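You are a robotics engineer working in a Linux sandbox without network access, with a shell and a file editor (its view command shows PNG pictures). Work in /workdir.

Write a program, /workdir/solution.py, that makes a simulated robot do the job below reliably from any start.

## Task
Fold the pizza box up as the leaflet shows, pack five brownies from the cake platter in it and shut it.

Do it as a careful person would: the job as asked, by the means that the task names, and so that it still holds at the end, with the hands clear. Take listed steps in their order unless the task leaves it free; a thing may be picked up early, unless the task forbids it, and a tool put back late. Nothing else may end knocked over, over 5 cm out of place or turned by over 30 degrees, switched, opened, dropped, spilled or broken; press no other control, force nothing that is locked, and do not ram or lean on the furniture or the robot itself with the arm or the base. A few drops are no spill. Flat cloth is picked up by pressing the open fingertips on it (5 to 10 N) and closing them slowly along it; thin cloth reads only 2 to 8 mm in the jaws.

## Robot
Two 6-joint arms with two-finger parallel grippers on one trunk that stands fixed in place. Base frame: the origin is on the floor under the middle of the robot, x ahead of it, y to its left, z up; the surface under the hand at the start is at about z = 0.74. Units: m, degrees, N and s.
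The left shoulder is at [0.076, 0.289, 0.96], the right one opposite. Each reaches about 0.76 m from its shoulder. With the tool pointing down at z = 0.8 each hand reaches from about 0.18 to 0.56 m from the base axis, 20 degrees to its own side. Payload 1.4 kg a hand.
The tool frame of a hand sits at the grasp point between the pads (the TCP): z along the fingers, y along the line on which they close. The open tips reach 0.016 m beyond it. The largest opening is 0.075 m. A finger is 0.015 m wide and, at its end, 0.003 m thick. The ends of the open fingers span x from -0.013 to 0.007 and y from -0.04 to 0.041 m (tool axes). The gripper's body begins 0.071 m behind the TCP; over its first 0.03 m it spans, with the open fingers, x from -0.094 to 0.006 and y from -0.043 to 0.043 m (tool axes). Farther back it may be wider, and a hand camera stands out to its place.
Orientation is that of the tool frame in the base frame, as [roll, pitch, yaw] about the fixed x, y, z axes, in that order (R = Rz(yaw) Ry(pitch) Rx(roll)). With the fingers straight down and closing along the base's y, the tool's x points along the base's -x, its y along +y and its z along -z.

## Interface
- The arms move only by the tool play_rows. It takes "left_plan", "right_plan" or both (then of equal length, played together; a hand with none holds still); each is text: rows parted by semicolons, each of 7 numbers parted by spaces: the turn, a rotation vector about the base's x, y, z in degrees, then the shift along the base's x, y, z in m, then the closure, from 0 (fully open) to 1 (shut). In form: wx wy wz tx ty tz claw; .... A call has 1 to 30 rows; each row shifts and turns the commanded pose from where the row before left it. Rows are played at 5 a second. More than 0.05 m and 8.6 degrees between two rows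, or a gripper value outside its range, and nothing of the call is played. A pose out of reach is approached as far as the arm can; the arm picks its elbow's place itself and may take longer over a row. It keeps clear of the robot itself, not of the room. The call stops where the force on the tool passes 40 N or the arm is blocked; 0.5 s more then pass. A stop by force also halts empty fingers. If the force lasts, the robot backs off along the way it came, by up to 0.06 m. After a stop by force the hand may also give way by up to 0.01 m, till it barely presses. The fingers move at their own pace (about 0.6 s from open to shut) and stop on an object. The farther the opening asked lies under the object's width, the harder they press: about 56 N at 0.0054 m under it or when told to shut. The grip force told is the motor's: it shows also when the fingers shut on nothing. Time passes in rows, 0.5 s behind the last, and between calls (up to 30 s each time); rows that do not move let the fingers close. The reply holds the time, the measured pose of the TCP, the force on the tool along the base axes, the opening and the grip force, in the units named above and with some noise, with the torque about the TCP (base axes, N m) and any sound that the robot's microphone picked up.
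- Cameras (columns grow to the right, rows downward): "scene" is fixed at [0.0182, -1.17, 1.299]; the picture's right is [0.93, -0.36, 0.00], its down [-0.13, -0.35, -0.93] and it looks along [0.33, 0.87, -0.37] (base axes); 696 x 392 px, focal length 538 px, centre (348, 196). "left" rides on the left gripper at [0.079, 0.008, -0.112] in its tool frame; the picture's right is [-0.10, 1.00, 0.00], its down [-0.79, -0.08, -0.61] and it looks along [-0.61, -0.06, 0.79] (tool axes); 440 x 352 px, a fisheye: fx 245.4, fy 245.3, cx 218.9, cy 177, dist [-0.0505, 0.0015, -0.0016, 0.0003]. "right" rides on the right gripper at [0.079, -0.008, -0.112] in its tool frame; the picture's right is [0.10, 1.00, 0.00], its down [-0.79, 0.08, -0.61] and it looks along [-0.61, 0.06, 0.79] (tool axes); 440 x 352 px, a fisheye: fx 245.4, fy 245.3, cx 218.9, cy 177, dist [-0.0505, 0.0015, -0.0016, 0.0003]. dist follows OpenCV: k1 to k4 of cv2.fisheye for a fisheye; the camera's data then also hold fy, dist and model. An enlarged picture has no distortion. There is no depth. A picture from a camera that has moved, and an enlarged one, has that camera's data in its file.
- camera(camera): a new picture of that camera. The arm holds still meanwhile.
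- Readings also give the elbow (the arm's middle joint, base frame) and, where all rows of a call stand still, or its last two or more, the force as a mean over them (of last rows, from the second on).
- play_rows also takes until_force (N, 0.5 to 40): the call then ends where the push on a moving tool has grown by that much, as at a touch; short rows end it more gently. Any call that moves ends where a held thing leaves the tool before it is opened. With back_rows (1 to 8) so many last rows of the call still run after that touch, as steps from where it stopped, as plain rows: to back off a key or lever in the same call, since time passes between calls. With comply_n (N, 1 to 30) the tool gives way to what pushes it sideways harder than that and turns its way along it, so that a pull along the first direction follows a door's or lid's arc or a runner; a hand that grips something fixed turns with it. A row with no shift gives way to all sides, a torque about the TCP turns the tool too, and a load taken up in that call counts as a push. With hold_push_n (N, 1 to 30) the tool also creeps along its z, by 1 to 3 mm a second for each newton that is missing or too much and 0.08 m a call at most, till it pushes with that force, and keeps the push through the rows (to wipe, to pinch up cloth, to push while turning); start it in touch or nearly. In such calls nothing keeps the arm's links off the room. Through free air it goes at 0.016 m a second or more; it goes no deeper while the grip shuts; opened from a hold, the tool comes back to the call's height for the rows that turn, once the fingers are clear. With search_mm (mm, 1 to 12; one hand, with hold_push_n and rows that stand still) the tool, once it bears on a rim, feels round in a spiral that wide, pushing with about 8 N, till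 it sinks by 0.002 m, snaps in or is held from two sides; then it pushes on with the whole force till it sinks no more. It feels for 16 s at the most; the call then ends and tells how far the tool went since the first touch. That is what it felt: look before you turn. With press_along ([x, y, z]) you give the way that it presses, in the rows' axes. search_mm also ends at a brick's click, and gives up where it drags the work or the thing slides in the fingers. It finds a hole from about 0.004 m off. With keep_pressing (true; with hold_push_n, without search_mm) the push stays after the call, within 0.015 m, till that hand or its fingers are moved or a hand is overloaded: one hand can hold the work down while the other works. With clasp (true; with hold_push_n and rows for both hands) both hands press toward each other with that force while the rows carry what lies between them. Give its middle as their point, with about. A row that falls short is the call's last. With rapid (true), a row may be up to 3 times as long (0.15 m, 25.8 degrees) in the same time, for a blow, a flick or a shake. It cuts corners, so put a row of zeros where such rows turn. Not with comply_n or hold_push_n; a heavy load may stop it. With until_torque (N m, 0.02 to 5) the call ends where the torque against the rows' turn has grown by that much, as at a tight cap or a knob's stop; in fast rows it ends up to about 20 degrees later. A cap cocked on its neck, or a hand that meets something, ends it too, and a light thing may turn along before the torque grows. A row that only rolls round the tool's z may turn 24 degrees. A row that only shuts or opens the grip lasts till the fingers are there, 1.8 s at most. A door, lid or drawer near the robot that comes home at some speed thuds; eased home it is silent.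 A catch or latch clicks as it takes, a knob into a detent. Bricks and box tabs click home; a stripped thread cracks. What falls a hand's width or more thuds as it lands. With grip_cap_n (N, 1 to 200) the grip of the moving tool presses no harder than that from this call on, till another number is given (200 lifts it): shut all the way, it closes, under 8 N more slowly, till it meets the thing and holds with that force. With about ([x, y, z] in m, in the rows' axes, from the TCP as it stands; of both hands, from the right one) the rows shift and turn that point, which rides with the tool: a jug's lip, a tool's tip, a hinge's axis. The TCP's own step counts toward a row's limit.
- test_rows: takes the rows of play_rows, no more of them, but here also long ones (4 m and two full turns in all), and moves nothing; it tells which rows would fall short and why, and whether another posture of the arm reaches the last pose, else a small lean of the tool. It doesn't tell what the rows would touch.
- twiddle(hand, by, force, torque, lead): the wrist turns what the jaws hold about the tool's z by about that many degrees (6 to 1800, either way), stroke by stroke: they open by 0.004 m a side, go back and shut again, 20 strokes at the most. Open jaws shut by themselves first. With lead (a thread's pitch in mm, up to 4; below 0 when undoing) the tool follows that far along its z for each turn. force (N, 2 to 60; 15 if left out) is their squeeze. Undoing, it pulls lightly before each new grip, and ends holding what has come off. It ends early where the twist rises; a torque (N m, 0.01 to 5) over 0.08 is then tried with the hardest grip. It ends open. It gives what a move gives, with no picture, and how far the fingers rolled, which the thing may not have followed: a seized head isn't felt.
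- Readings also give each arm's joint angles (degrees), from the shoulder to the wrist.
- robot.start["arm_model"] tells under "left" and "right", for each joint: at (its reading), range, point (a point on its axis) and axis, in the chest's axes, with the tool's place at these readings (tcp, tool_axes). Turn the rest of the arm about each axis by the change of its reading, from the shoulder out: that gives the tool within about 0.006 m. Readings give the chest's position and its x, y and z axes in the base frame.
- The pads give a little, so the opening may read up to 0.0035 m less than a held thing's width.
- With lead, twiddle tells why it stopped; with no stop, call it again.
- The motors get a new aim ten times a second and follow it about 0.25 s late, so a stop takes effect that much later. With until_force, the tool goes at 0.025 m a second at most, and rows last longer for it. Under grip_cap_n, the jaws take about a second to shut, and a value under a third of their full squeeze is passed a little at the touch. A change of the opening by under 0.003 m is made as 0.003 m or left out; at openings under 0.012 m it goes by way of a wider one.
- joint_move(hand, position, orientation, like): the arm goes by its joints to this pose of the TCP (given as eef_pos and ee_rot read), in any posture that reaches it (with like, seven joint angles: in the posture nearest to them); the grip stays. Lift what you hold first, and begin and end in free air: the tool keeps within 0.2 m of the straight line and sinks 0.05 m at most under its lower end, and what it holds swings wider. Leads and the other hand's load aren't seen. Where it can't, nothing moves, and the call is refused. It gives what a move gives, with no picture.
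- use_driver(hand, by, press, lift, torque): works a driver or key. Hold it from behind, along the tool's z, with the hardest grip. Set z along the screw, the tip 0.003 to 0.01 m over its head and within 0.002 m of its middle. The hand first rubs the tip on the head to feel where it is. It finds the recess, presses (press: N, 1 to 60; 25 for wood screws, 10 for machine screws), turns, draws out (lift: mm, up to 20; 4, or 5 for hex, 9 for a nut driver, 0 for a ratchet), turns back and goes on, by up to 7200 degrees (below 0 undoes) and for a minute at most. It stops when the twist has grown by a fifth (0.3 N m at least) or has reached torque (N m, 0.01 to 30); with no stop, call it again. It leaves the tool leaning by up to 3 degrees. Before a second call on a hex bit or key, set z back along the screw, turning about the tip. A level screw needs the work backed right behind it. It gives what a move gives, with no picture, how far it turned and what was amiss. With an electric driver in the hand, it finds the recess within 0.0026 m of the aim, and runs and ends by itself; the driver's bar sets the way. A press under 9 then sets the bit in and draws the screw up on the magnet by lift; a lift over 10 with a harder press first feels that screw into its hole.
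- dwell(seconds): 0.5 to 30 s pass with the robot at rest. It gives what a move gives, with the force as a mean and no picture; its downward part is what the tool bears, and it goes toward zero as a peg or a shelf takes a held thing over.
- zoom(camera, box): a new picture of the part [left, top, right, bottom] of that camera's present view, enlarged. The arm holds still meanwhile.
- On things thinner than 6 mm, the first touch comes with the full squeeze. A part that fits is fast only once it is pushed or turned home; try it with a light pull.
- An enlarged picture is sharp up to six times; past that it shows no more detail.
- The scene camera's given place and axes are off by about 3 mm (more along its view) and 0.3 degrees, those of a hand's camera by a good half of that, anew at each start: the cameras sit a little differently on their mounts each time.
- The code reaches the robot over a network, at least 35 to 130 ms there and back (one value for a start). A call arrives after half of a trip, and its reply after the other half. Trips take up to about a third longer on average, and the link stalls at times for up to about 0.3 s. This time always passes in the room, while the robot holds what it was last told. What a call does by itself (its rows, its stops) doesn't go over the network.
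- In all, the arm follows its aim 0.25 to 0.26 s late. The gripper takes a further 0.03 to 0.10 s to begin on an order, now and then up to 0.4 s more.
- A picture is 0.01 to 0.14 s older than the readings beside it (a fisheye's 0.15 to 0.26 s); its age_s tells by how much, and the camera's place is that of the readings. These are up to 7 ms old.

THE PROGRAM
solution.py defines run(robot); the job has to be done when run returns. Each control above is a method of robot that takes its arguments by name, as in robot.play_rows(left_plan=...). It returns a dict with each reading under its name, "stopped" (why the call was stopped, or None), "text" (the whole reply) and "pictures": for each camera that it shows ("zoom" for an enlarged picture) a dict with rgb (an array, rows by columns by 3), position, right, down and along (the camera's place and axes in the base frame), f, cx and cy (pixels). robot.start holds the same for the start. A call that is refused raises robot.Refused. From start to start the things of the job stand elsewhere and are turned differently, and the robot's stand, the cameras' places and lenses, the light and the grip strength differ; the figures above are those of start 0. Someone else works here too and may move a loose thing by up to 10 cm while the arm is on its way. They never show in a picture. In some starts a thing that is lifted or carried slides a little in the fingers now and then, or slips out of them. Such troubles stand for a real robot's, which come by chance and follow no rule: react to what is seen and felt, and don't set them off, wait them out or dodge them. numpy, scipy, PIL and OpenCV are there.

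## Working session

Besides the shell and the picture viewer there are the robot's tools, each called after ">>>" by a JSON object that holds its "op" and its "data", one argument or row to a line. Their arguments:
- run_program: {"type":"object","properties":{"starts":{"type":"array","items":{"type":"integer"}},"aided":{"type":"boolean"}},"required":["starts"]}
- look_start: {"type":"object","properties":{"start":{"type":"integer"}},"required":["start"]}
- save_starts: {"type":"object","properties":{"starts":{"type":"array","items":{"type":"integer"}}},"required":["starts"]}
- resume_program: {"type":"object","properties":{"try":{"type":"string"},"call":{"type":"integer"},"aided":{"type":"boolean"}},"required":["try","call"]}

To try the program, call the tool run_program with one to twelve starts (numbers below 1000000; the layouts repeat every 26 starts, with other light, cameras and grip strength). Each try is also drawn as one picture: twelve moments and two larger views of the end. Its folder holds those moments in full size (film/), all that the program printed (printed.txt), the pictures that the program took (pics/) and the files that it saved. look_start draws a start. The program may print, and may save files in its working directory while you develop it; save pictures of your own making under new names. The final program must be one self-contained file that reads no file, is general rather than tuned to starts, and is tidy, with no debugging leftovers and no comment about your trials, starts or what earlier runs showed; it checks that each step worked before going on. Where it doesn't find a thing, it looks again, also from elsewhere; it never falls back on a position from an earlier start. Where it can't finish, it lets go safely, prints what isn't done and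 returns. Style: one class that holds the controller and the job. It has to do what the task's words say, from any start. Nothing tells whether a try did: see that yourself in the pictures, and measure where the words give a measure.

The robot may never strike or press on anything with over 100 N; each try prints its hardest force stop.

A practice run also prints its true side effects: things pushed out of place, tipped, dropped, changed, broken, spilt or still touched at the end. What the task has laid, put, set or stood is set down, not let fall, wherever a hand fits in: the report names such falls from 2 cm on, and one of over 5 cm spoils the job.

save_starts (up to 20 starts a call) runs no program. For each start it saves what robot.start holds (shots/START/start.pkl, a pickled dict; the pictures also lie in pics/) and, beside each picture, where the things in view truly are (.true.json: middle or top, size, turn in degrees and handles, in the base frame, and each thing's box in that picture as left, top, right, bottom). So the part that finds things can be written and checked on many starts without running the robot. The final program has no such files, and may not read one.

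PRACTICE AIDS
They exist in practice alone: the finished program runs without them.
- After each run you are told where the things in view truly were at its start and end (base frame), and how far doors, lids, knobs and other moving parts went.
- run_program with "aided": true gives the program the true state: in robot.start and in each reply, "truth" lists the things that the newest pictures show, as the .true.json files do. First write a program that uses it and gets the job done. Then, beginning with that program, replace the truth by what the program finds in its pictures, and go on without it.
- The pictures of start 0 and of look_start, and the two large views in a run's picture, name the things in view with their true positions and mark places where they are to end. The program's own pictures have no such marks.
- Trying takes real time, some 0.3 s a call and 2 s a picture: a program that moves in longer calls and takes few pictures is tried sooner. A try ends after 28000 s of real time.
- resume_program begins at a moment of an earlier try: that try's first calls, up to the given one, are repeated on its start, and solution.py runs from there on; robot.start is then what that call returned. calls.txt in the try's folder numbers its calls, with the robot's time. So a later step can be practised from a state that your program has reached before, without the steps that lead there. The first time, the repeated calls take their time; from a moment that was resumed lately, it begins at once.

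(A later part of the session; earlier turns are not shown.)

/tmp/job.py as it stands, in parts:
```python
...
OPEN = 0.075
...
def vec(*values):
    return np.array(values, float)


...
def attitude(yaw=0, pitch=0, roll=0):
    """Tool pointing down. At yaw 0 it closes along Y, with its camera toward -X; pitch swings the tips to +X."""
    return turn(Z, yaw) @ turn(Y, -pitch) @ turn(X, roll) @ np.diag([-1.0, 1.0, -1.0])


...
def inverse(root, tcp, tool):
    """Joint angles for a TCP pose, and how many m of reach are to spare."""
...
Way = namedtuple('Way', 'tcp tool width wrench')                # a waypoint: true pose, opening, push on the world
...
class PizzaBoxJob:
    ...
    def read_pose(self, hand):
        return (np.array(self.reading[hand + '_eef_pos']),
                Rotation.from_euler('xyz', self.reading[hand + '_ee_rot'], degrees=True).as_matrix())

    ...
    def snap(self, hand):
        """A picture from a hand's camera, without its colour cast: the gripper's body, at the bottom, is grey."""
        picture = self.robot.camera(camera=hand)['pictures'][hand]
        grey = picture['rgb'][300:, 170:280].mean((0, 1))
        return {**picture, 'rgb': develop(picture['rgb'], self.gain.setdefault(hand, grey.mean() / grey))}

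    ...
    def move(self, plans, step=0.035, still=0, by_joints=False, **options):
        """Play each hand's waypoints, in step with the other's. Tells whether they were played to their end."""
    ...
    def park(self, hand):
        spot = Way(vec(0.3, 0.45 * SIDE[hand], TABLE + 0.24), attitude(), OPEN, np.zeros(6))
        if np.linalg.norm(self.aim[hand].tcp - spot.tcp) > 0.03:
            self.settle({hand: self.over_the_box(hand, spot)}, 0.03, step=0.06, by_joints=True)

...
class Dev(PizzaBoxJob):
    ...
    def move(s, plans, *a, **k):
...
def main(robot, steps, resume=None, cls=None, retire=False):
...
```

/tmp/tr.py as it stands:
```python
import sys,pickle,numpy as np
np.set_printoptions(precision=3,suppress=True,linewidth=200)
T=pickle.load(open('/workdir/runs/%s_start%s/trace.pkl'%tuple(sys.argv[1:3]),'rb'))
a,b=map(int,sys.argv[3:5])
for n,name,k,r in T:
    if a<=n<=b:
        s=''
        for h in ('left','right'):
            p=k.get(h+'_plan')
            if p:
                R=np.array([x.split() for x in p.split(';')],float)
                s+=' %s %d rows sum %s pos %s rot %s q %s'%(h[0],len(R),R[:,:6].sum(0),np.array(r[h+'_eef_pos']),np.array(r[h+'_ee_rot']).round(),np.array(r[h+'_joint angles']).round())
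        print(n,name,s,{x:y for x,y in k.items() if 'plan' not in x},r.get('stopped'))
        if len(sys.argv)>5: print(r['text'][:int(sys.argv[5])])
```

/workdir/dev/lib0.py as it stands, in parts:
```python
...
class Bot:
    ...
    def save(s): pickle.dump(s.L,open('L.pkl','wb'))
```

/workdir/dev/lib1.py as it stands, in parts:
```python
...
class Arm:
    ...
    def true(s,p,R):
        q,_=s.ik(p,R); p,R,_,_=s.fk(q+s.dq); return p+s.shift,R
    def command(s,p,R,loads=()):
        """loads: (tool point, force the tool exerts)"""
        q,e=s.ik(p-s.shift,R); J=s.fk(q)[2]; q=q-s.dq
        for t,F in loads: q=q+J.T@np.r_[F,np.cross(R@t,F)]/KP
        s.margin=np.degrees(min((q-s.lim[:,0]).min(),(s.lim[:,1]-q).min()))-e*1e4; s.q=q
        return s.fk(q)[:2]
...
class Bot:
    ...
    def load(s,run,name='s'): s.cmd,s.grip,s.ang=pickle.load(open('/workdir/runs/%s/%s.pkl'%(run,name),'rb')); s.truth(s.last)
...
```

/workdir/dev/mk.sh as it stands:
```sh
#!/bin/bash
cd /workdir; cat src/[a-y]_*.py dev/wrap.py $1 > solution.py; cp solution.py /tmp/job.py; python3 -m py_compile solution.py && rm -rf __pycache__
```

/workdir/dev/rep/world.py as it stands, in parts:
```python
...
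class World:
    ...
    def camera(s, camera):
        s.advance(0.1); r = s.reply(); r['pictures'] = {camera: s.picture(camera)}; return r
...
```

View /tmp/a.png

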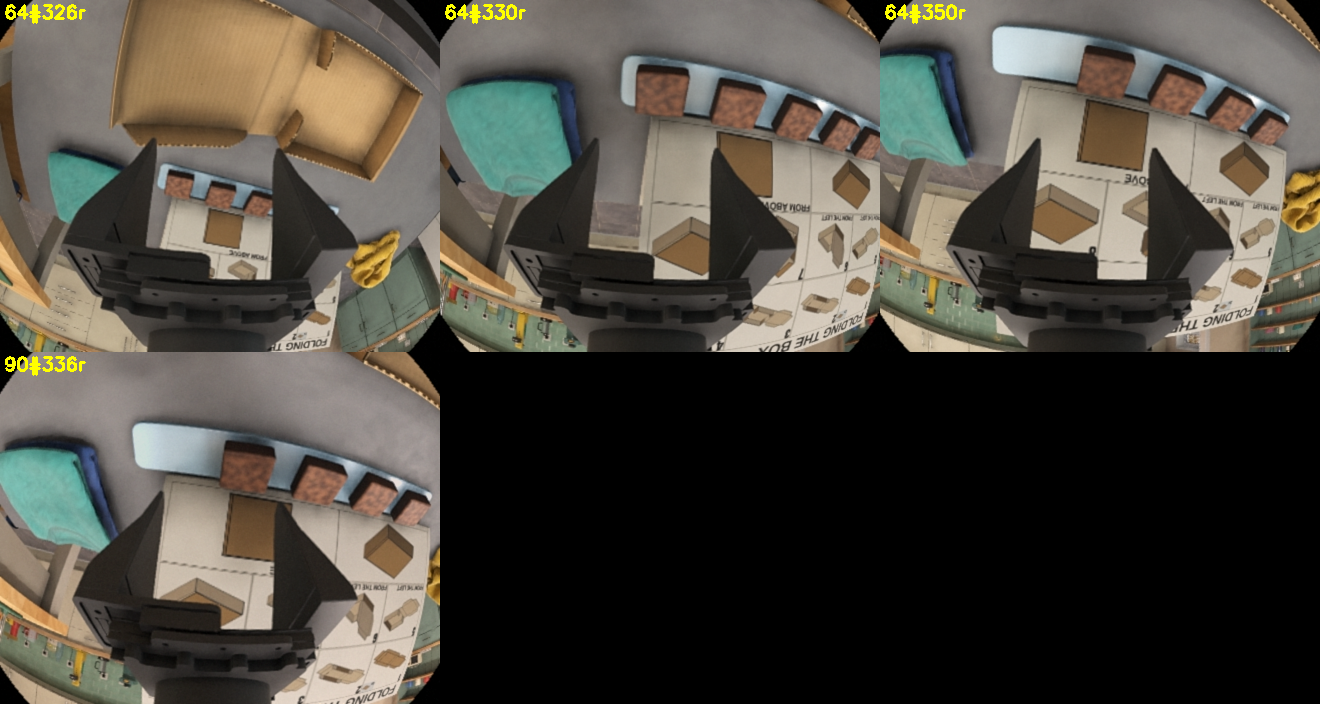

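```bash
cd /workdir; for r in 094 095 096 097 098; do grep -H "arm was blocked" runs/${r}_start*/log.txt | sed -E 's#runs/([0-9]+)_start([0-9]+)/log.txt:(\#[0-9]+) t[0-9]+ ([a-z_<>]+):[0-9]+.*(stopped in row [0-9]+ \((left|right)).*#\1 \2 \3 \4 \5#' | cut -c1-110; done | awk '{print $4, $9}' | sort | uniq -c | sort -rn | head; for r in 094 095 096 097 098; do grep -H "arm was blocked" runs/${r}_start*/log.txt | sed -E 's#runs/([0-9]+)_start([0-9]+)/log.txt:(\#[0-9]+) t[0-9]+ ([a-z_<>]+):[0-9]+.*(stopped in row [0-9]+ \((left|right)).*#\1 \2 \3 \4 \5#' | cut -c1-110; done | grep -v "roll\|thrust" | head -50
```

```text
     11 pick (right
      9 lower_lid (right
      1 L=62 F-0,-0,-0
      1 B416,155,20.0 44,29,238
      1 B409,179,21.0 FL=81
      1 B304,123,3.0 g3
096 64 #308 pick stopped in row 8 (right
runs/096_start64/log.txt:#320 t670 carry:1714 B304,123,3.0 L=1 |r 141,-76,28 w43.6 g3 F-4,-6,4 ow 8 (right han
097 64 #277 pick stopped in row 7 (right
097 64 #278 pick stopped in row 4 (right
097 64 #287 pick stopped in row 11 (right
097 64 #374 pick stopped in row 10 (right
runs/097_start64/log.txt:#413 t836 lower_lid:1840 B409,179,21.0 tilt58 L=87 WT=84 IW=96 FL=81 BW=21 |r 35,67,2
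097 64 #418 lower_lid stopped in row 30 (right
097 64 #420 lower_lid stopped in row 27 (right
097 64 #421 lower_lid stopped in row 25 (right
097 64 #425 lower_lid stopped in row 30 (right
097 64 #427 lower_lid stopped in row 27 (right
097 64 #428 lower_lid stopped in row 24 (right
097 64 #432 lower_lid stopped in row 30 (right
097 64 #434 lower_lid stopped in row 27 (right
097 64 #435 lower_lid stopped in row 24 (right
runs/097_start64/log.txt:#438 t929 lower_lid:1852 B416,155,20.0 tilt40 L=73 BW=41 |r 44,29,238 w0.0 g39 F0,-2,
runs/097_start64/log.txt:#516 t1118 lower_lid:1852 L=62 |r -4,-1,162 w0.0 g39 F-0,-0,-0 |l -1,199,147 w0.0 g39
098 64 #327 pick stopped in row 9 (right
098 64 #347 pick stopped in row 10 (right
098 90 #314 pick stopped in row 8 (right
098 90 #335 pick stopped in row 10 (right
098 90 #337 pick stopped in row 6 (right
098 90 #412 pick stopped in row 10 (right
```

```bash
cd /workdir; cat > /tmp/err.py <<'E'
import pickle,glob,sys,numpy as np
sys.path.insert(0,'/tmp')
from scipy.spatial.transform import Rotation as R
for d in sorted(glob.glob('/workdir/runs/%s_start*'%sys.argv[1])):
    S=pickle.load(open(d+'/snaps.pkl','rb')); E={'left':[],'right':[]}
    for t,b in S.items():
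        s=pickle.loads(b)
        for h in E:
            if np.linalg.norm(s['reading'][h+'_contact_force'])<5:
                E[h].append((np.linalg.norm(s['command'][h][0]-s['reading'][h+'_eef_pos'])*1e3, np.degrees(np.linalg.norm((R.from_matrix(s['command'][h][1])*R.from_euler('xyz',s['reading'][h+'_ee_rot'],degrees=True).inv()).as_rotvec()))))
    print(d[-11:], *[(h[0],np.percentile(E[h],[50,90,99],axis=0).round(1).T.tolist()) for h in E])
E
python3 /tmp/err.py 098
```

```text
098_start61 ('l', [[5.8, 10.9, 16.7], [1.0, 1.6, 3.2]]) ('r', [[6.2, 10.7, 15.6], [0.9, 1.7, 3.3]])
098_start64 ('l', [[4.9, 9.4, 16.4], [0.8, 1.4, 2.6]]) ('r', [[5.1, 11.8, 29.3], [0.8, 2.0, 5.4]])
098_start77 ('l', [[6.3, 10.7, 15.0], [1.1, 1.6, 3.1]]) ('r', [[4.3, 13.2, 18.4], [0.9, 1.6, 2.8]])
098_start80 ('l', [[6.1, 9.4, 15.5], [1.0, 1.5, 2.5]]) ('r', [[4.5, 11.5, 16.3], [0.9, 1.7, 3.4]])
098_start82 ('l', [[6.9, 12.5, 17.6], [1.1, 1.8, 2.3]]) ('r', [[4.8, 11.7, 17.9], [0.9, 1.7, 4.0]])
098_start84 ('l', [[3.9, 10.2, 17.7], [0.6, 1.5, 3.1]]) ('r', [[4.6, 10.6, 15.6], [0.9, 1.5, 3.5]])
098_start85 ('l', [[6.0, 12.8, 21.4], [0.9, 1.6, 3.4]]) ('r', [[4.8, 10.2, 15.8], [1.0, 1.5, 3.8]])
098_start86 ('l', [[4.4, 9.8, 13.8], [0.7, 1.5, 2.7]]) ('r', [[4.8, 11.4, 18.4], [1.1, 1.6, 3.6]])
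098_start87 ('l', [[5.6, 11.8, 15.9], [0.9, 1.7, 3.0]]) ('r', [[4.0, 9.9, 14.3], [0.8, 1.6, 3.2]])
098_start88 ('l', [[7.8, 13.2, 17.3], [1.2, 1.8, 3.2]]) ('r', [[4.2, 7.6, 12.4], [0.8, 1.4, 2.3]])
098_start89 ('l', [[5.1, 10.0, 15.6], [0.9, 1.5, 2.5]]) ('r', [[5.0, 12.7, 17.5], [0.8, 1.7, 3.8]])
098_start90 ('l', [[4.8, 10.9, 17.1], [0.9, 1.6, 2.6]]) ('r', [[4.3, 10.8, 17.1], [1.0, 1.6, 3.3]])
```

```bash
cd /workdir; python3 /tmp/tr.py 097 64 410 423 | cut -c1-330;  python3 /tmp/tr.py 097 64 275 280 | cut -c1-330; python3 /tmp/tr.py 096 64 319 321 | cut -c1-330; python3 - <<'E'
import pickle,numpy as np,glob
for run in ('097_start64','098_start64','098_start90'):
  T=pickle.load(open('/workdir/runs/%s/trace.pkl'%run,'rb'))
  for n,name,k,r in T:
    if r.get('stopped') and 'blocked' in r['stopped'] and 'right' in r['stopped']: print(run,n,r['right_eef_pos'],r['right_elbow'],r['right_joint angles'] if 'right_joint angles' in r else r.get('right_joint_angles'),r['right_contact_force'],r['stopped'][:90])
E
ls -d runs/*start12 runs/*start38 runs/*start64 runs/*start90
```

```text
410 play_rows  l 3 rows sum [ 0.819 -0.705 -1.553 -0.001 -0.003 -0.019] pos [0.365 0.288 0.801] rot [-140.   -1. -174.] q [-16.  37.   0. 109.  43.  51. -13.] {} None
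411 play_rows  l 3 rows sum [ 1.079 -0.664 -1.605 -0.001 -0.004 -0.017] pos [0.363 0.286 0.798] rot [-140.   -2. -174.] q [-16.  38.   0. 109.  43.  51. -13.] {} None
412 play_rows  l 3 rows sum [ 1.496 -0.741 -0.891  0.002 -0.009 -0.014] pos [0.365 0.276 0.752] rot [-143.    0. -177.] q [-13.  43.   0. 111.  33.  54. -12.] {} None
413 play_rows  r 17 rows sum [-37.376   4.404   4.329   0.006   0.104  -0.117] pos [0.376 0.233 1.052] rot [110.  28. 169.] q [52. 32.  0. 79. -3. 74. 55.] {} stopped in row 17 (right hand): the arm was blocked (hand on something outside); the commanded pose is now the measured one
414 play_rows  l 6 rows sum [-8.626 -2.594 -1.215  0.001  0.037  0.082] pos [0.363 0.312 0.828] rot [-135.   -0. -176.] q [-21.  38.   0. 102.  57.  47. -24.] {} None
415 play_rows  l 4 rows sum [-10.353   0.626  -0.     -0.002  -0.008   0.022] pos [0.363 0.303 0.857] rot [-125.   -0. -176.] q [-23.  40.   0.  98.  67.  39. -31.] {} None
416 play_rows  l 3 rows sum [ 0.313  1.076  0.14  -0.002  0.002  0.001] pos [0.362 0.306 0.86 ] rot [-124.   -1. -176.] q [-23.  40.   0.  97.  68.  39. -31.] {} None
417 play_rows  l 11 rows sum [-0.56  -0.768 -0.494  0.001 -0.058 -0.025] pos [0.363 0.252 0.828] rot [-124.   -1. -176.] q [-15.  39.   0. 107.  50.  36. -19.] {} None
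418 play_rows  l 30 rows sum [-0.316  1.166  0.    -0.003 -0.001 -0.011] pos [0.362 0.25  0.824] rot [-124.   -2. -176.] q [-15.  40.   0. 107.  50.  36. -19.] r 30 rows sum [-24.191   9.837  -3.514  -0.02   -0.041  -0.154] pos [0.371 0.243 1.053] rot [110.  28. 168.] q [53. 33.  0. 78. -3. 76. 56.] {} stopped in row 30 (right h
419 play_rows  l 3 rows sum [ 0.486 -0.171  0.204 -0.001  0.056 -0.001] pos [0.361 0.305 0.824] rot [-124.   -1. -176.] q [-23.  45.   0.  99.  62.  39. -32.] {} None
420 play_rows  r 27 rows sum [-37.667  14.169  -6.991  -0.022  -0.061  -0.233] pos [0.354 0.289 1.047] rot [109.  26. 168.] q [57. 41.  0. 68. -1. 78. 59.] {} stopped in row 27 (right hand): the arm was blocked; the commanded pose is now the measured one
421 play_rows  r 25 rows sum [-31.036  11.399  -4.091  -0.001  -0.117  -0.187] pos [0.366 0.257 1.053] rot [108.  27. 169.] q [54. 35.  0. 77. -5. 74. 57.] {} stopped in row 25 (right hand): the arm was blocked; the commanded pose is now the measured one
422 play_rows  l 4 rows sum [ 0.583 -0.177 -0.215  0.002  0.     0.039] pos [0.361 0.304 0.857] rot [-124.   -1. -176.] q [-23.  41.   0.  98.  68.  39. -31.] {} None
423 play_rows  l 3 rows sum [ 0.143 -0.153  0.472  0.001  0.003  0.002] pos [0.362 0.306 0.862] rot [-124.   -1. -176.] q [-23.  40.   0.  97.  69.  39. -31.] {} None
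275 play_rows  r 8 rows sum [  1.648 -16.051 -11.129   0.205  -0.016  -0.083] pos [ 0.556 -0.082  0.892] rot [177.  24. 179.] q [24. 54.  0. 47. 56. 98. 23.] {'rapid': True} None
276 camera  {'camera': 'right'} None
277 play_rows  r 9 rows sum [  0.845 -12.22   -0.386   0.048   0.023   0.011] pos [ 0.579 -0.077  0.885] rot [-179.   26.  180.] q [ 25.  63.   0.  30.  62. 102.  23.] {'rapid': True} stopped in row 7 (right hand): the arm was blocked; the commanded pose is now the measured one
278 play_rows  r 4 rows sum [  4.334 -11.56    0.487   0.029   0.015   0.028] pos [ 0.6   -0.069  0.883] rot [178.  33. 179.] q [ 25.  59.   0.  42.  48. 103.  22.] {} stopped in row 4 (right hand): the arm was blocked; the commanded pose is now the measured one
279 play_rows  r 3 rows sum [ 2.856 -4.292  0.333  0.008  0.006  0.03 ] pos [ 0.61  -0.063  0.916] rot [175.  38. 177.] q [ 25.  55.   0.  43.  45. 102.  22.] {} None
280 camera  {'camera': 'right'} None
319 play_rows  r 4 rows sum [ 0.55  -1.255  0.     0.004  0.002  0.047] pos [ 0.571 -0.081  0.807] rot [177.  24. 179.] q [24. 61.  0. 53. 43. 97. 23.] {} None
320 play_rows  r 8 rows sum [-1.351  2.059 22.878 -0.113  0.198 -0.007] pos [0.458 0.098 0.8  ] rot [ 180.   20. -159.] q [46. 72.  0. 32. 57. 98. 23.] {} stopped in row 8 (right hand): the arm was blocked (hand on something outside); the commanded pose is now the measured one
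321 play_rows  r 5 rows sum [ 3.206 -2.039  1.873 -0.003  0.015  0.066] pos [0.449 0.092 0.792] rot [-180.   18. -159.] q [46. 71.  0. 36. 57. 98. 24.] {} stopped in row 2 (right hand): the force on the tool passed its limit at 40 N (the readings are from after the stop); the commanded pose is now the measured one
097_start64 229 [0.3184, 0.0725, 0.9808] [0.082, -0.2431, 1.2211] [68.8, 8.9, 0.0, 115.3, 8.0, 114.5, -67.9] [-0.4, -1.6, -0.1] stopped in row 30 (right hand): the arm was blocked; the commanded pose is now the measure
097_start64 277 [0.5788, -0.0775, 0.885] [0.292, -0.192, 1.0778] [24.9, 63.4, 0.0, 30.5, 62.4, 101.6, 22.8] [-5.9, -3.1, -1.5] stopped in row 7 (right hand): the arm was blocked; the commanded pose is now the measured
097_start64 278 [0.5999, -0.0688, 0.883] [0.2831, -0.195, 1.0961] [25.1, 59.0, 0.0, 41.6, 48.3, 102.6, 22.5] [-1.2, -0.5, -0.2] stopped in row 4 (right hand): the arm was blocked; the commanded pose is now the measured
097_start64 287 [0.5408, -0.0069, 0.8841] [0.262, -0.1731, 1.108] [32.3, 55.8, 0.0, 45.9, 51.5, 99.0, 23.4] [-2.0, -1.6, -0.7] stopped in row 11 (right hand): the arm was blocked; the commanded pose is now the measure
097_start64 374 [0.5455, -0.0821, 0.8701] [0.2748, -0.2011, 1.1108] [24.7, 55.1, 0.0, 48.7, 56.5, 97.8, 23.8] [-1.9, -0.8, -1.0] stopped in row 10 (right hand): the arm was blocked; the commanded pose is now the measure
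097_start64 413 [0.3761, 0.2329, 1.0522] [0.16, -0.173, 1.183] [51.8, 32.3, 0.0, 79.4, -2.8, 73.6, 55.1] [-0.3, -1.2, 0.5] stopped in row 17 (right hand): the arm was blocked (hand on something outside); the comma
097_start64 418 [0.371, 0.2431, 1.0533] [0.1581, -0.168, 1.1809] [53.2, 33.1, 0.0, 78.0, -2.6, 75.9, 55.7] [-0.4, -0.8, 1.6] stopped in row 30 (right hand): the arm was blocked; the commanded pose is now the measure
097_start64 420 [0.3538, 0.2895, 1.0473] [0.1641, -0.138, 1.1601] [57.3, 40.7, 0.0, 68.1, -1.2, 78.1, 58.9] [-3.1, -2.1, 3.3] stopped in row 27 (right hand): the arm was blocked; the commanded pose is now the measure
097_start64 421 [0.3657, 0.2569, 1.0529] [0.1611, -0.161, 1.1761] [54.0, 35.3, 0.0, 76.6, -5.2, 74.5, 56.8] [-0.4, -1.1, 1.2] stopped in row 25 (right hand): the arm was blocked; the commanded pose is now the measure
097_start64 425 [0.368, 0.2506, 1.0515] [0.1611, -0.1629, 1.1767] [53.7, 34.6, 0.0, 76.2, -2.2, 75.1, 56.5] [-1.2, 0.0, 1.0] stopped in row 30 (right hand): the arm was blocked; the commanded pose is now the measure
097_start64 427 [0.3541, 0.2869, 1.0465] [0.163, -0.1401, 1.161] [57.2, 40.3, 0.0, 68.4, -0.6, 77.9, 57.9] [-1.9, -2.3, 2.9] stopped in row 27 (right hand): the arm was blocked; the commanded pose is now the measure
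097_start64 428 [0.364, 0.2579, 1.0515] [0.1609, -0.16, 1.1751] [54.2, 35.4, 0.0, 76.4, -4.8, 74.6, 57.2] [-0.9, -1.0, 1.1] stopped in row 24 (right hand): the arm was blocked; the commanded pose is now the measure
097_start64 432 [0.3661, 0.2534, 1.0518] [0.1609, -0.1619, 1.177] [53.9, 34.8, 0.0, 76.5, -3.4, 74.8, 56.8] [-0.1, -0.9, 0.9] stopped in row 30 (right hand): the arm was blocked; the commanded pose is now the measure
097_start64 434 [0.3528, 0.2881, 1.0461] [0.1639, -0.1388, 1.1611] [57.2, 40.5, 0.0, 68.5, -1.2, 77.3, 58.1] [-2.9, -3.1, 2.4] stopped in row 27 (right hand): the arm was blocked; the commanded pose is now the measure
097_start64 435 [0.3636, 0.2575, 1.0515] [0.1612, -0.1601, 1.175] [54.1, 35.4, 0.0, 76.5, -5.0, 74.1, 57.0] [-0.1, -1.3, 1.0] stopped in row 24 (right hand): the arm was blocked; the commanded pose is now the measure
097_start64 438 [0.3904, 0.2107, 1.0366] [0.1718, -0.1462, 1.1619] [53.9, 40.2, 0.0, 52.6, 36.8, 90.6, 54.4] [0.0, -2.3, 1.0] stopped in row 5 (right hand): the arm was blocked (hand on something outside); the comman
097_start64 516 [0.3515, 0.186, 0.9499] [0.1751, -0.137, 1.1539] [54.8, 42.7, 0.0, 59.4, 43.3, 87.7, 53.6] [-0.4, -0.3, -0.4] stopped in row 22 (right hand): the arm was blocked (hand on something outside); the comma
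098_start64 280 [0.3168, 0.0765, 0.9859] [0.08, -0.246, 1.221] [69.2, 8.2, 0.0, 116.5, 4.4, 115.0, -65.9] [0.2, -1.2, 0.9] stopped in row 30 (right hand): the arm was blocked; the commanded pose is now the measure
098_start64 327 [0.547, -0.0835, 0.8674] [0.277, -0.2011, 1.1069] [24.5, 56.0, 0.0, 47.5, 57.1, 97.5, 23.3] [-1.4, -0.2, -1.6] stopped in row 9 (right hand): the arm was blocked; the commanded pose is now the measured
098_start64 347 [0.5398, -0.0102, 0.8778] [0.267, -0.1692, 1.0981] [32.3, 58.6, 0.0, 41.6, 55.3, 100.0, 23.5] [-0.8, -1.2, -0.2] stopped in row 10 (right hand): the arm was blocked; the commanded pose is now the measure
098_start90 269 [0.312, 0.0672, 0.9771] [0.0771, -0.253, 1.2221] [69.8, 6.5, 0.0, 122.8, -2.4, 116.2, -67.6] [-0.1, -2.2, 0.5] stopped in row 27 (right hand): the arm was blocked; the commanded pose is now the measure
098_start90 314 [0.5435, -0.089, 0.8679] [0.2732, -0.205, 1.116] [24.1, 53.9, 0.0, 51.5, 55.1, 97.4, 22.9] [-2.1, -0.4, -0.8] stopped in row 8 (right hand): the arm was blocked; the commanded pose is now the measured
098_start90 335 [0.5497, -0.0068, 0.9018] [0.264, -0.17, 1.1029] [32.5, 57.3, 0.0, 39.5, 55.6, 103.0, 30.6] [-2.9, -2.2, -0.8] stopped in row 10 (right hand): the arm was blocked; the commanded pose is now the measure
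098_start90 337 [0.5324, -0.0147, 0.8759] [0.2709, -0.1589, 1.0829] [33.8, 62.3, 0.0, 34.2, 63.2, 106.4, 30.5] [-2.3, -1.8, -1.0] stopped in row 6 (right hand): the arm was blocked; the commanded pose is now the measured
098_start90 412 [0.5394, -0.0074, 0.8789] [0.2631, -0.1712, 1.1051] [32.5, 56.7, 0.0, 45.1, 53.0, 101.5, 31.1] [0.3, 0.5, -0.1] stopped in row 10 (right hand): the arm was blocked; the commanded pose is now the measure
runs/059_start12
runs/060_start12
runs/086_start12
runs/091_start38
runs/092_start38
runs/096_start64
runs/097_start64
runs/098_start64
runs/098_start90
```

```bash
cd /workdir; cat > /tmp/x9.py <<'E'
def steps(j):
    def tell(tag):
        q=inverse(j.root['right'],*j.command['right'])[0]; m=inverse(j.root['right'],*j.read_pose('right'))[0]
        print(tag, 'err', np.degrees(m-q).round(1), 'F', j.reading['right_contact_force'], np.round(j.reading['right_eef_pos'],3).tolist(), (j.reading['stopped'] or '')[:70])
    j.park('left')
    for rep in range(2):
        j.move({'right':[Way(vec(0.354,-0.067,0.984),attitude(10,10),OPEN,np.zeros(6))]},still=1); tell('home')
        for k,(x,z,p) in enumerate([(0.45,0.93,20),(0.52,0.92,26),(0.54,0.92,26),(0.56,0.92,26),(0.56,0.9,26),(0.58,0.92,30),(0.6,0.92,34),(0.61,0.92,38)]):
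            j.move({'right':[Way(vec(x,-0.083+0.08*rep,z),attitude(0,p),OPEN,np.zeros(6))]},step=0.015,still=2); tell(k)
            if k in (3,7): j.snap('right'); j.robot.camera(camera='scene')
def run(robot): main(robot, steps)
E
dev/mk.sh /tmp/x9.py
```

```text
(no output)
```

>>> {"op": "run_program", "data": {
  "starts": [90,79],
  "aided": true
}}

```text
start 90: the program ran to its end; ended at 36 s after 27 calls; force stops 4, the hardest at 40 N; side effects: none; picture: runs/099_start90/film.png
truly, at the start (base frame, m): pizza box middle [0.377, 0.054, 0.741], turned -174.0 degrees; brownie middle [0.566, 0.21, 0.757], turned -87.0 degrees; pizza box inside top [0.377, 0.052, 0.743], turned -174.0 degrees; brownie middle [0.564, 0.132, 0.757], turned -92.0 degrees; brownie middle [0.566, -0.023, 0.757], turned -88.0 degrees; brownie middle [0.565, -0.1, 0.757], turned -87.0 degrees; brownie middle [0.565, 0.055, 0.757], turned -91.0 degrees; pizza box wall top middle [0.361, 0.209, 0.741], turned to -0.0 degrees (shut 90.0, open 0.0); pizza box front wall middle [0.364, 0.18, 0.741], turned to -0.0 degrees (shut 90.0, open 0.0); pizza box inner wall middle [0.359, 0.237, 0.741], turned to 0.0 degrees (shut 90.0, open 0.0); pizza box right back ear middle [0.268, -0.084, 0.741], turned to 0.0 degrees (shut 90.0, open 0.0); pizza box right lid wing middle [0.29, -0.209, 0.741], turned to 0.0 degrees (shut 90.0, open 0.0); pizza box back wall middle [0.389, -0.073, 0.741], turned to -0.0 degrees (shut 90.0, open 0.0); pizza box right front ear middle [0.243, 0.169, 0.741], turned to -0.0 degrees (shut 90.0, open 0.0); pizza box lid middle [0.401, -0.194, 0.741], turned to 0.0 degrees (shut 90.0, open 0.0); pizza box left front ear middle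 [0.486, 0.193, 0.741], turned to -0.0 degrees (shut 90.0, open 0.0)
truly, at the end (base frame, m): pizza box middle [0.377, 0.054, 0.741], turned -174.0 degrees; brownie middle [0.566, 0.21, 0.757], turned -87.0 degrees; pizza box inside top [0.377, 0.052, 0.743], turned -174.0 degrees; brownie middle [0.564, 0.133, 0.757], turned -92.0 degrees; brownie middle [0.566, -0.022, 0.757], turned -88.0 degrees; brownie middle [0.565, -0.1, 0.757], turned -87.0 degrees; brownie middle [0.565, 0.055, 0.757], turned -91.0 degrees; pizza box left back ear middle [0.511, -0.06, 0.742], turned to -0.0 degrees (shut 90.0, open 0.0); pizza box back wall middle [0.389, -0.073, 0.742], turned to 0.0 degrees (shut 90.0, open 0.0); pizza box left lid wing middle [0.513, -0.187, 0.742], turned to 0.0 degrees (shut 90.0, open 0.0); pizza box lid middle [0.401, -0.194, 0.742], turned to -0.0 degrees (shut 90.0, open 0.0); pizza box left side middle [0.498, 0.066, 0.742], turned to 0.0 degrees (shut 90.0, open 0.0); cake platter middle [0.565, 0.055, 0.743], turned -90.0 degrees; pizza box right back ear middle [0.268, -0.084, 0.742], turned to 0.0 degrees (shut 90.0, open 0.0); pizza box right lid wing middle [0.29, -0.209, 0.742], turned to -0.0 degrees (shut 90.0, open 0.0); pizza box lid flap middle [0.413, -0.311, 0.741], turned to 0.0 degrees (shut 90.0, open 0.0)
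truly, parts that move: pizza box wall top turns from 90 (shut) to 0 (open) degrees: -0 at the start, -0 to -0 on the way, -0 at the end; pizza box front wall turns from 90 (shut) to 0 (open) degrees: -0 at the start, -0 to -0 on the way, -0 at the end; pizza box inner wall turns from 90 (shut) to 0 (open) degrees: 0 at the start, 0 to 0 on the way, 0 at the end; pizza box right back ear turns from 90 (shut) to 0 (open) degrees: 0 at the start, 0 to 0 on the way, 0 at the end; pizza box right lid wing turns from 90 (shut) to 0 (open) degrees: 0 at the start, 0 to 0 on the way, -0 at the end; pizza box back wall turns from 90 (shut) to 0 (open) degrees: -0 at the start, -0 to -0 on the way, 0 at the end; pizza box right front ear turns from 90 (shut) to 0 (open) degrees: -0 at the start, -0 to -0 on the way, -0 at the end; pizza box lid turns from 90 (shut) to 0 (open) degrees: 0 at the start, 0 to 0 on the way, -0 at the end
home err [-0.3 -0.5  0.6 -0.4 -0.3  0.4] F [-0.1, -0.5, -0.7] [0.354, -0.067, 0.982] 
0 err [ 0.4 -0.6  0.7  0.2 -0.3 -0.4] F [-1.1, -0.7, 0.2] [0.448, -0.082, 0.928] 
1 err [ 0.3 -0.6  0.2 -0.1 -0.4  0.2] F [-2.0, -0.4, -0.9] [0.522, -0.082, 0.921] 
2 err [ 0.2 -0.9  1.4 -1.   0.3  0.3] F [-2.0, -1.1, -1.7] [0.539, -0.083, 0.917] 
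3 err [ 0.3 -1.2  1.6 -0.8  0.4  0.5] F [-3.9, -2.2, -0.6] [0.558, -0.083, 0.92] 
4 err [ 0.3  1.2 -1.   0.6  0.4  0.2] F [2.9, 1.9, 0.4] [0.56, -0.082, 0.897] 
5 err [ 0.3 -0.9  1.5 -0.7 -0.5  0.4] F [-2.2, -1.6, 0.2] [0.578, -0.082, 0.916] 
6 err [ 0.3  1.1 -1.   1.  -0.1  0.3] F [2.3, 0.9, 0.3] [0.6, -0.083, 0.91] 
7 err [ 0.1  1.9 -1.8  1.1 -0.3  0.6] F [4.3, 2.4, 2.0] [0.61, -0.081, 0.914] 
home err [-0.2  0.5 -1.4 -0.6  0.4 -0.2] F [0.9, 0.5, 0.7] [0.358, -0.064, 0.989] 
0 err [-0.3 -0.7  0.3 -0.2 -0.5 -0.4] F [-1.1, -0.9, -0.4] [0.452, -0.002, 0.932] 
1 err [ 0.2 -2.2  1.3 -4.9 -0.2  0.2] F [-3.0, -2.4, -1.2] [0.534, 0.006, 0.935] 
2 err [ 0.  0. -0. -0.  0.  0.] F [-3.3, -2.1, -1.5] [0.53, -0.008, 0.819] stopped in row 4 (right hand): the arm was blocked; the commanded pose
3 err [ 0.  0. -0. -0.  0.  0.] F [0.2, -0.7, 2.7] [0.518, -0.015, 0.805] stopped in row 3 (right hand): the force on the tool passed its limit 
4 err [ 0.  0. -0. -0.  0.  0.] F [-2.9, -3.2, 2.3] [0.511, -0.024, 0.789] stopped in row 5 (right hand): the force on the tool passed its limit 
5 err [ 0.  0. -0. -0.  0.  0.] F [0.3, -0.7, 3.7] [0.515, -0.028, 0.79] stopped in row 5 (right hand): the force on the tool passed its limit 
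6 err [ 0.  0. -0. -0.  0.  0.] F [1.9, 0.3, 1.8] [0.52, -0.034, 0.795] stopped in row 6 (right hand): the arm was blocked (hand on something 
7 err [ 0.  0. -0. -0.  0.  0.] F [1.7, 1.8, 1.7] [0.519, -0.043, 0.787] stopped in row 6 (right hand): the force on the tool passed its limit 
MARK end #27 t36 ;

start 79: the program ran to its end; ended at 36 s after 27 calls; force stops 0; side effects: none; picture: runs/099_start79/film.png
truly, at the start (base frame, m): pizza box middle [0.325, -0.022, 0.741], turned 175.0 degrees; brownie middle [0.565, 0.005, 0.757], turned -91.0 degrees; pizza box inside top [0.325, -0.024, 0.743], turned 175.0 degrees; brownie middle [0.564, 0.083, 0.757], turned -92.0 degrees; brownie middle [0.566, -0.072, 0.757], turned -88.0 degrees; brownie middle [0.566, 0.16, 0.757], turned -87.0 degrees; brownie middle [0.565, -0.15, 0.757], turned -87.0 degrees; pizza box back wall middle [0.314, -0.149, 0.741], turned to -0.0 degrees (shut 90.0, open 0.0); pizza box right front ear middle [0.214, 0.115, 0.741], turned to -0.0 degrees (shut 90.0, open 0.0); pizza box front wall middle [0.336, 0.105, 0.741], turned to -0.0 degrees (shut 90.0, open 0.0); pizza box wall top middle [0.338, 0.134, 0.741], turned to -0.0 degrees (shut 90.0, open 0.0); pizza box right back ear middle [0.193, -0.138, 0.741], turned to 0.0 degrees (shut 90.0, open 0.0); pizza box inner wall middle [0.341, 0.162, 0.741], turned to 0.0 degrees (shut 90.0, open 0.0); pizza box lid middle [0.304, -0.27, 0.741], turned to 0.0 degrees (shut 90.0, open 0.0); pizza box left back ear middle [0.436, -0.159, 0.741], turned to 0.0 degrees (shut 90.0, open 0.0); pizza box right side middle [0.203, -0.012, 0.741], turned to 0.0 degrees (shut 90.0, open 0.0)
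truly, at the end (base frame, m): pizza box middle [0.325, -0.022, 0.741], turned 175.0 degrees; brownie middle [0.565, 0.005, 0.757], turned -91.0 degrees; pizza box inside top [0.325, -0.024, 0.743], turned 175.0 degrees; brownie middle [0.564, 0.083, 0.757], turned -92.0 degrees; brownie middle [0.566, -0.072, 0.757], turned -88.0 degrees; brownie middle [0.566, 0.16, 0.757], turned -87.0 degrees; brownie middle [0.565, -0.15, 0.757], turned -87.0 degrees; cake platter middle [0.565, 0.005, 0.743], turned -90.0 degrees; pizza box leaflet middle [0.702, 0.061, 0.873], turned -90.0 degrees; pizza box left side middle [0.447, -0.032, 0.741], turned to 0.0 degrees (shut 90.0, open 0.0); pizza box left front ear middle [0.457, 0.095, 0.741], turned to -0.0 degrees (shut 90.0, open 0.0); pizza box left back ear middle [0.436, -0.159, 0.741], turned to 0.0 degrees (shut 90.0, open 0.0); pizza box front wall middle [0.336, 0.105, 0.741], turned to -0.0 degrees (shut 90.0, open 0.0); pizza box back wall middle [0.314, -0.149, 0.741], turned to -0.0 degrees (shut 90.0, open 0.0); pizza box wall top middle [0.338, 0.134, 0.741], turned to -0.0 degrees (shut 90.0, open 0.0); pizza box left lid wing middle [0.415, -0.283, 0.741], turned to 0.0 degrees (shut 90.0, open 0.0)
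truly, parts that move: pizza box back wall turns from 90 (shut) to 0 (open) degrees: -0 at the start, -0 to -0 on the way, -0 at the end; pizza box right front ear turns from 90 (shut) to 0 (open) degrees: -0 at the start, -0 to -0 on the way, -0 at the end; pizza box front wall turns from 90 (shut) to 0 (open) degrees: -0 at the start, -0 to -0 on the way, -0 at the end; pizza box wall top turns from 90 (shut) to 0 (open) degrees: -0 at the start, -0 to -0 on the way, -0 at the end; pizza box right back ear turns from 90 (shut) to 0 (open) degrees: 0 at the start, 0 to 0 on the way, 0 at the end; pizza box inner wall turns from 90 (shut) to 0 (open) degrees: 0 at the start, 0 to 0 on the way, 0 at the end; pizza box lid turns from 90 (shut) to 0 (open) degrees: 0 at the start, 0 to 0 on the way, 0 at the end; pizza box left back ear turns from 90 (shut) to 0 (open) degrees: 0 at the start, 0 to 0 on the way, 0 at the end
home err [-0.5 -0.7  0.7  0.4 -0.5  0.2] F [-2.2, -0.8, -1.4] [0.354, -0.069, 0.983] 
0 err [ 0.3 -0.8  0.8  0.4 -0.4 -0.3] F [-1.7, -0.5, -0.4] [0.448, -0.083, 0.929] 
1 err [ 0.4 -0.6  0.5  0.3 -0.1  0.4] F [-1.9, -0.6, 0.4] [0.519, -0.082, 0.92] 
2 err [ 0.3 -1.2  1.3 -1.1  0.3  0.5] F [-2.5, -0.3, -0.2] [0.54, -0.082, 0.921] 
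3 err [ 0.2 -1.8  2.3 -1.6  0.3  0.4] F [-2.3, -0.7, -0.3] [0.56, -0.083, 0.922] 
4 err [ 0.2  1.2 -0.3  0.5  0.3  0.3] F [1.5, 0.4, 1.5] [0.558, -0.084, 0.894] 
5 err [ 0.2 -1.1  1.1 -0.8 -0.3  0.4] F [-1.8, -0.7, -0.5] [0.58, -0.083, 0.921] 
6 err [ 0.1 -0.8  0.6 -0.1 -0.3  0.2] F [-0.7, -0.4, 0.2] [0.601, -0.084, 0.921] 
7 err [ 0.   1.7 -1.1  0.9 -0.3  0.4] F [3.8, 1.1, 0.2] [0.609, -0.082, 0.913] 
home err [-0.4  0.7  0.  -0.8  0.4 -0.1] F [1.8, 0.6, -0.5] [0.355, -0.067, 0.982] 
0 err [-0.4 -0.7  0.8 -0.7 -0.4 -0.5] F [0.8, 0.2, -0.2] [0.453, -0.002, 0.93] 
1 err [ 0.2 -1.3  2.7 -1.2 -0.5  0.1] F [-2.4, -1.4, -1.0] [0.518, -0.005, 0.915] 
2 err [ 0.1 -4.   6.4 -3.4  0.1  0.3] F [-2.6, -1.2, -0.2] [0.533, -0.008, 0.92] 
3 err [ 0.1 -2.8  8.7 -2.7  0.4  0.4] F [-6.1, -3.3, -2.4] [0.533, -0.022, 0.892] 
4 err [ 0.1 -4.5  8.7 -3.7  0.4  0.4] F [-3.2, -2.2, -0.4] [0.543, -0.015, 0.891] 
5 err [ 0.3 -1.9  8.4 -2.1 -0.4  0.3] F [-4.0, -2.5, -1.6] [0.55, -0.021, 0.895] 
6 err [ 0.2 -2.   7.5 -1.  -0.6  0.3] F [-5.6, -3.6, -1.1] [0.567, -0.023, 0.886] 
7 err [-0.1 -1.7  6.9 -1.  -0.7  0.4] F [-3.4, -2.1, -1.2] [0.584, -0.018, 0.889] 
MARK end #27 t36 ;
```

View /workdir/runs/099_start90/film.png

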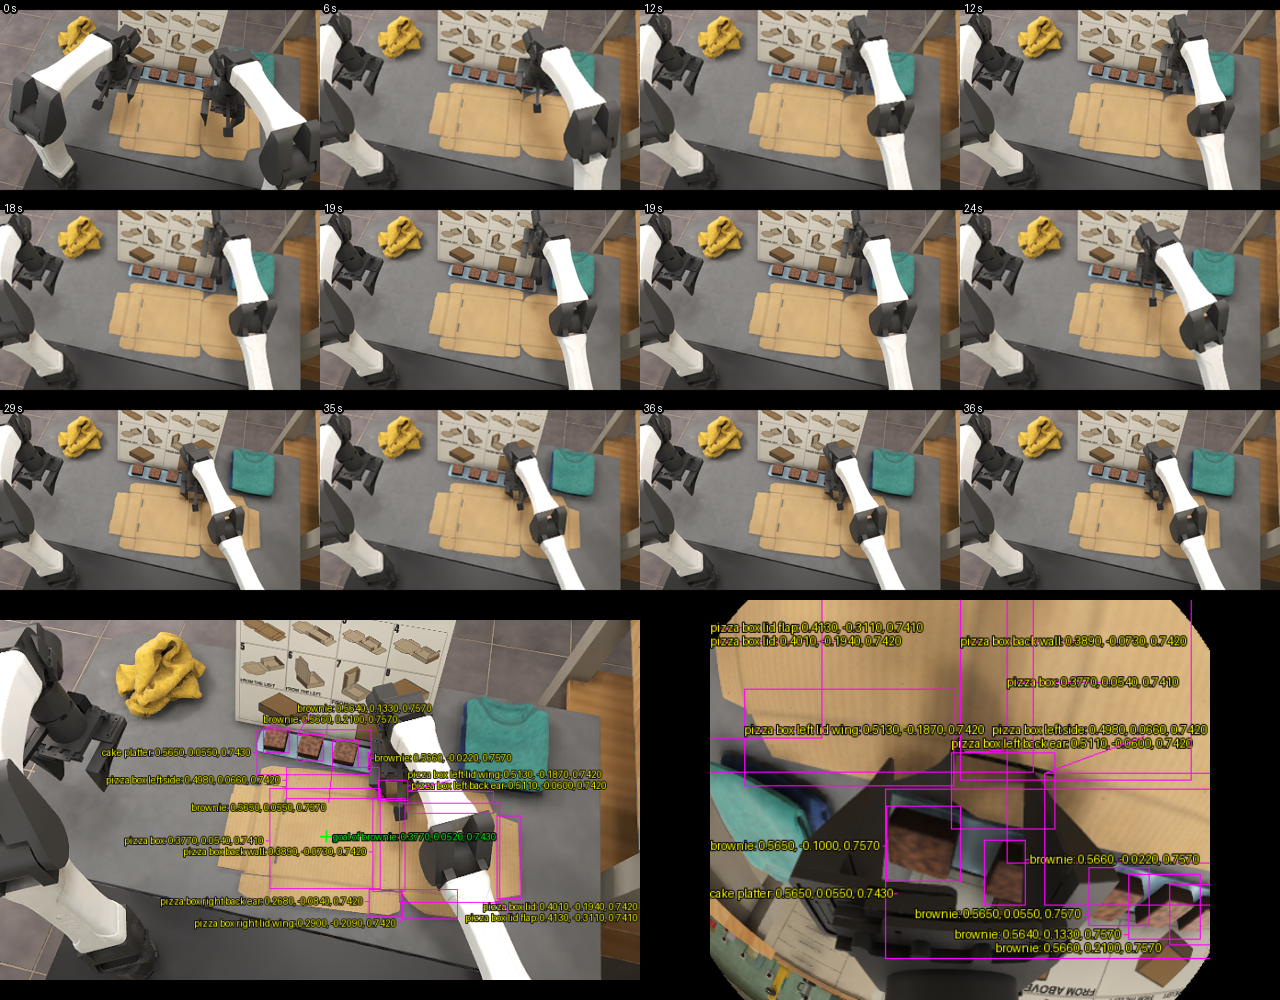

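```bash
cd /workdir; python3 /tmp/tr.py 099 90 14 27 | cut -c1-330; python3 /tmp/tr.py 099 79 14 20 | cut -c1-330; grep -h -o '"name": "pizza box leaflet"[^}]*' shots/*/pics/*.true.json | head -3; python3 - <<'E'
import json,glob
for s in range(26):
    for f in glob.glob('/workdir/shots/%d/pics/*.true.json'%s):
        d=json.load(open(f)); d=d if isinstance(d,list) else d.get('things',d)
        L=[t for t in d if 'leaflet' in t['name']]
        if L: print(s,{k:v for k,v in L[0].items() if k not in('box','name')}); break
E
```

```text
14 camera  {'camera': 'scene'} None
15 play_rows  r 10 rows sum [-1.95  28.71   9.874 -0.26   0.017  0.062] pos [ 0.358 -0.064  0.989] rot [ 179.   11. -170.] q [37. 24.  0. 73. 73. 95. 27.] {} None
16 play_rows  r 12 rows sum [  0.451 -10.494 -10.084   0.101   0.066  -0.059] pos [ 0.452 -0.002  0.932] rot [180.  20. 180.] q [ 38.  45.   0.  53.  66. 102.  36.] {} None
17 play_rows  r 8 rows sum [-0.553 -5.514  0.079  0.07  -0.006 -0.011] pos [0.534 0.006 0.935] rot [177.  30. 178.] q [ 35.  58.   0.  30.  65. 105.  32.] {} None
18 play_rows  r 4 rows sum [ 0.858 -0.097  0.256  0.012 -0.003 -0.004] pos [ 0.53  -0.008  0.819] rot [-177.   22. -179.] q [ 34.  69.   0.  34.  60. 104.  31.] {} stopped in row 4 (right hand): the arm was blocked; the commanded pose is now the measured one
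19 play_rows  r 10 rows sum [ 3.319 -4.56  -0.048  0.01  -0.009  0.099] pos [ 0.518 -0.015  0.805] rot [-176.   19. -178.] q [ 34.  68.   0.  38.  60. 103.  31.] {} stopped in row 3 (right hand): the force on the tool passed its limit at 40 N (the readings are from after the stop); the commanded pose is now the measured one
20 camera  {'camera': 'right'} None
21 camera  {'camera': 'scene'} None
22 play_rows  r 10 rows sum [ 3.575 -8.    -0.207  0.029 -0.     0.096] pos [ 0.511 -0.024  0.789] rot [-174.   16. -178.] q [ 33.  70.   0.  37.  62. 103.  30.] {} stopped in row 5 (right hand): the force on the tool passed its limit at 40 N (the readings are from after the stop); the commanded pose is now the measured one
23 play_rows  r 12 rows sum [  6.063 -14.99   -0.182   0.051   0.006   0.129] pos [ 0.515 -0.028  0.79 ] rot [-174.   16. -177.] q [ 33.  70.   0.  37.  62. 104.  30.] {} stopped in row 5 (right hand): the force on the tool passed its limit at 40 N (the readings are from after the stop); the commanded pose is now the measured on
24 play_rows  r 13 rows sum [  6.436 -18.56   -0.107   0.067   0.009   0.129] pos [ 0.52  -0.034  0.795] rot [-173.   18. -177.] q [ 32.  69.   0.  39.  60. 105.  29.] {} stopped in row 6 (right hand): the arm was blocked (hand on something outside); the commanded pose is now the measured one
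25 play_rows  r 13 rows sum [  7.014 -21.221   0.29    0.078   0.018   0.127] pos [ 0.519 -0.043  0.787] rot [-171.   17. -176.] q [ 32.  70.   0.  37.  62. 106.  28.] {} stopped in row 6 (right hand): the force on the tool passed its limit at 40 N (the readings are from after the stop); the commanded pose is now the measured on
26 camera  {'camera': 'right'} None
27 camera  {'camera': 'scene'} None
14 camera  {'camera': 'scene'} None
15 play_rows  r 10 rows sum [-1.95  28.71   9.874 -0.26   0.017  0.062] pos [ 0.355 -0.067  0.982] rot [-180.   10. -170.] q [37. 24.  0. 74. 73. 95. 27.] {} None
16 play_rows  r 12 rows sum [  0.451 -10.494 -10.084   0.101   0.066  -0.059] pos [ 0.453 -0.003  0.929] rot [180.  20. 180.] q [ 38.  45.   0.  53.  65. 102.  36.] {} None
17 play_rows  r 8 rows sum [-0.553 -5.514  0.079  0.07  -0.006 -0.011] pos [ 0.518 -0.005  0.915] rot [-180.   25. -180.] q [ 35.  59.   0.  31.  69. 104.  32.] {} None
18 play_rows  r 4 rows sum [ 0.857 -0.097  0.256  0.012 -0.003 -0.004] pos [ 0.533 -0.008  0.92 ] rot [179.  27. 180.] q [ 34.  64.   0.  20.  72. 104.  31.] {} None
19 play_rows  r 4 rows sum [ 0.002 -0.006  0.001  0.008 -0.008 -0.005] pos [ 0.533 -0.022  0.892] rot [-178.   23. -180.] q [ 32.  66.   0.  23.  72. 104.  30.] {} None
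20 camera  {'camera': 'right'} None
```

```bash
cd /workdir; ls runs/099_start90/pics shots/12/pics; python3 - <<'E'
from PIL import Image
import glob
fs=sorted(glob.glob('/workdir/runs/099_start90/pics/*scene*.png'))+sorted(glob.glob('/workdir/runs/099_start79/pics/*scene*.png'))[-1:]
print(fs)
ims=[Image.open(f) for f in fs][-6:]
W,H=ims[0].size
o=Image.new('RGB',(2*W,3*H))
for i,m in enumerate(ims): o.paste(m,((i%2)*W,(i//2)*H))
o.save('/tmp/a.png')
E
```

```text
runs/099_start90/pics:
000_left.json
000_left.png
000_right.json
000_right.png
000_scene.json
000_scene.png
009_right.json
009_right.png
010_scene.json
010_scene.png
016_right.json
016_right.png
017_scene.json
017_scene.png
024_right.json
024_right.png
025_scene.json
025_scene.png
031_right.json
031_right.png
032_scene.json
032_scene.png

shots/12/pics:
000_left.json
000_left.png
000_left.true.json
000_right.json
000_right.png
000_right.true.json
000_scene.json
000_scene.png
000_scene.true.json
['/workdir/runs/099_start90/pics/000_scene.png', '/workdir/runs/099_start90/pics/010_scene.png', '/workdir/runs/099_start90/pics/017_scene.png', '/workdir/runs/099_start90/pics/025_scene.png', '/workdir/runs/099_start90/pics/032_scene.png', '/workdir/runs/099_start79/pics/033_scene.png']
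```

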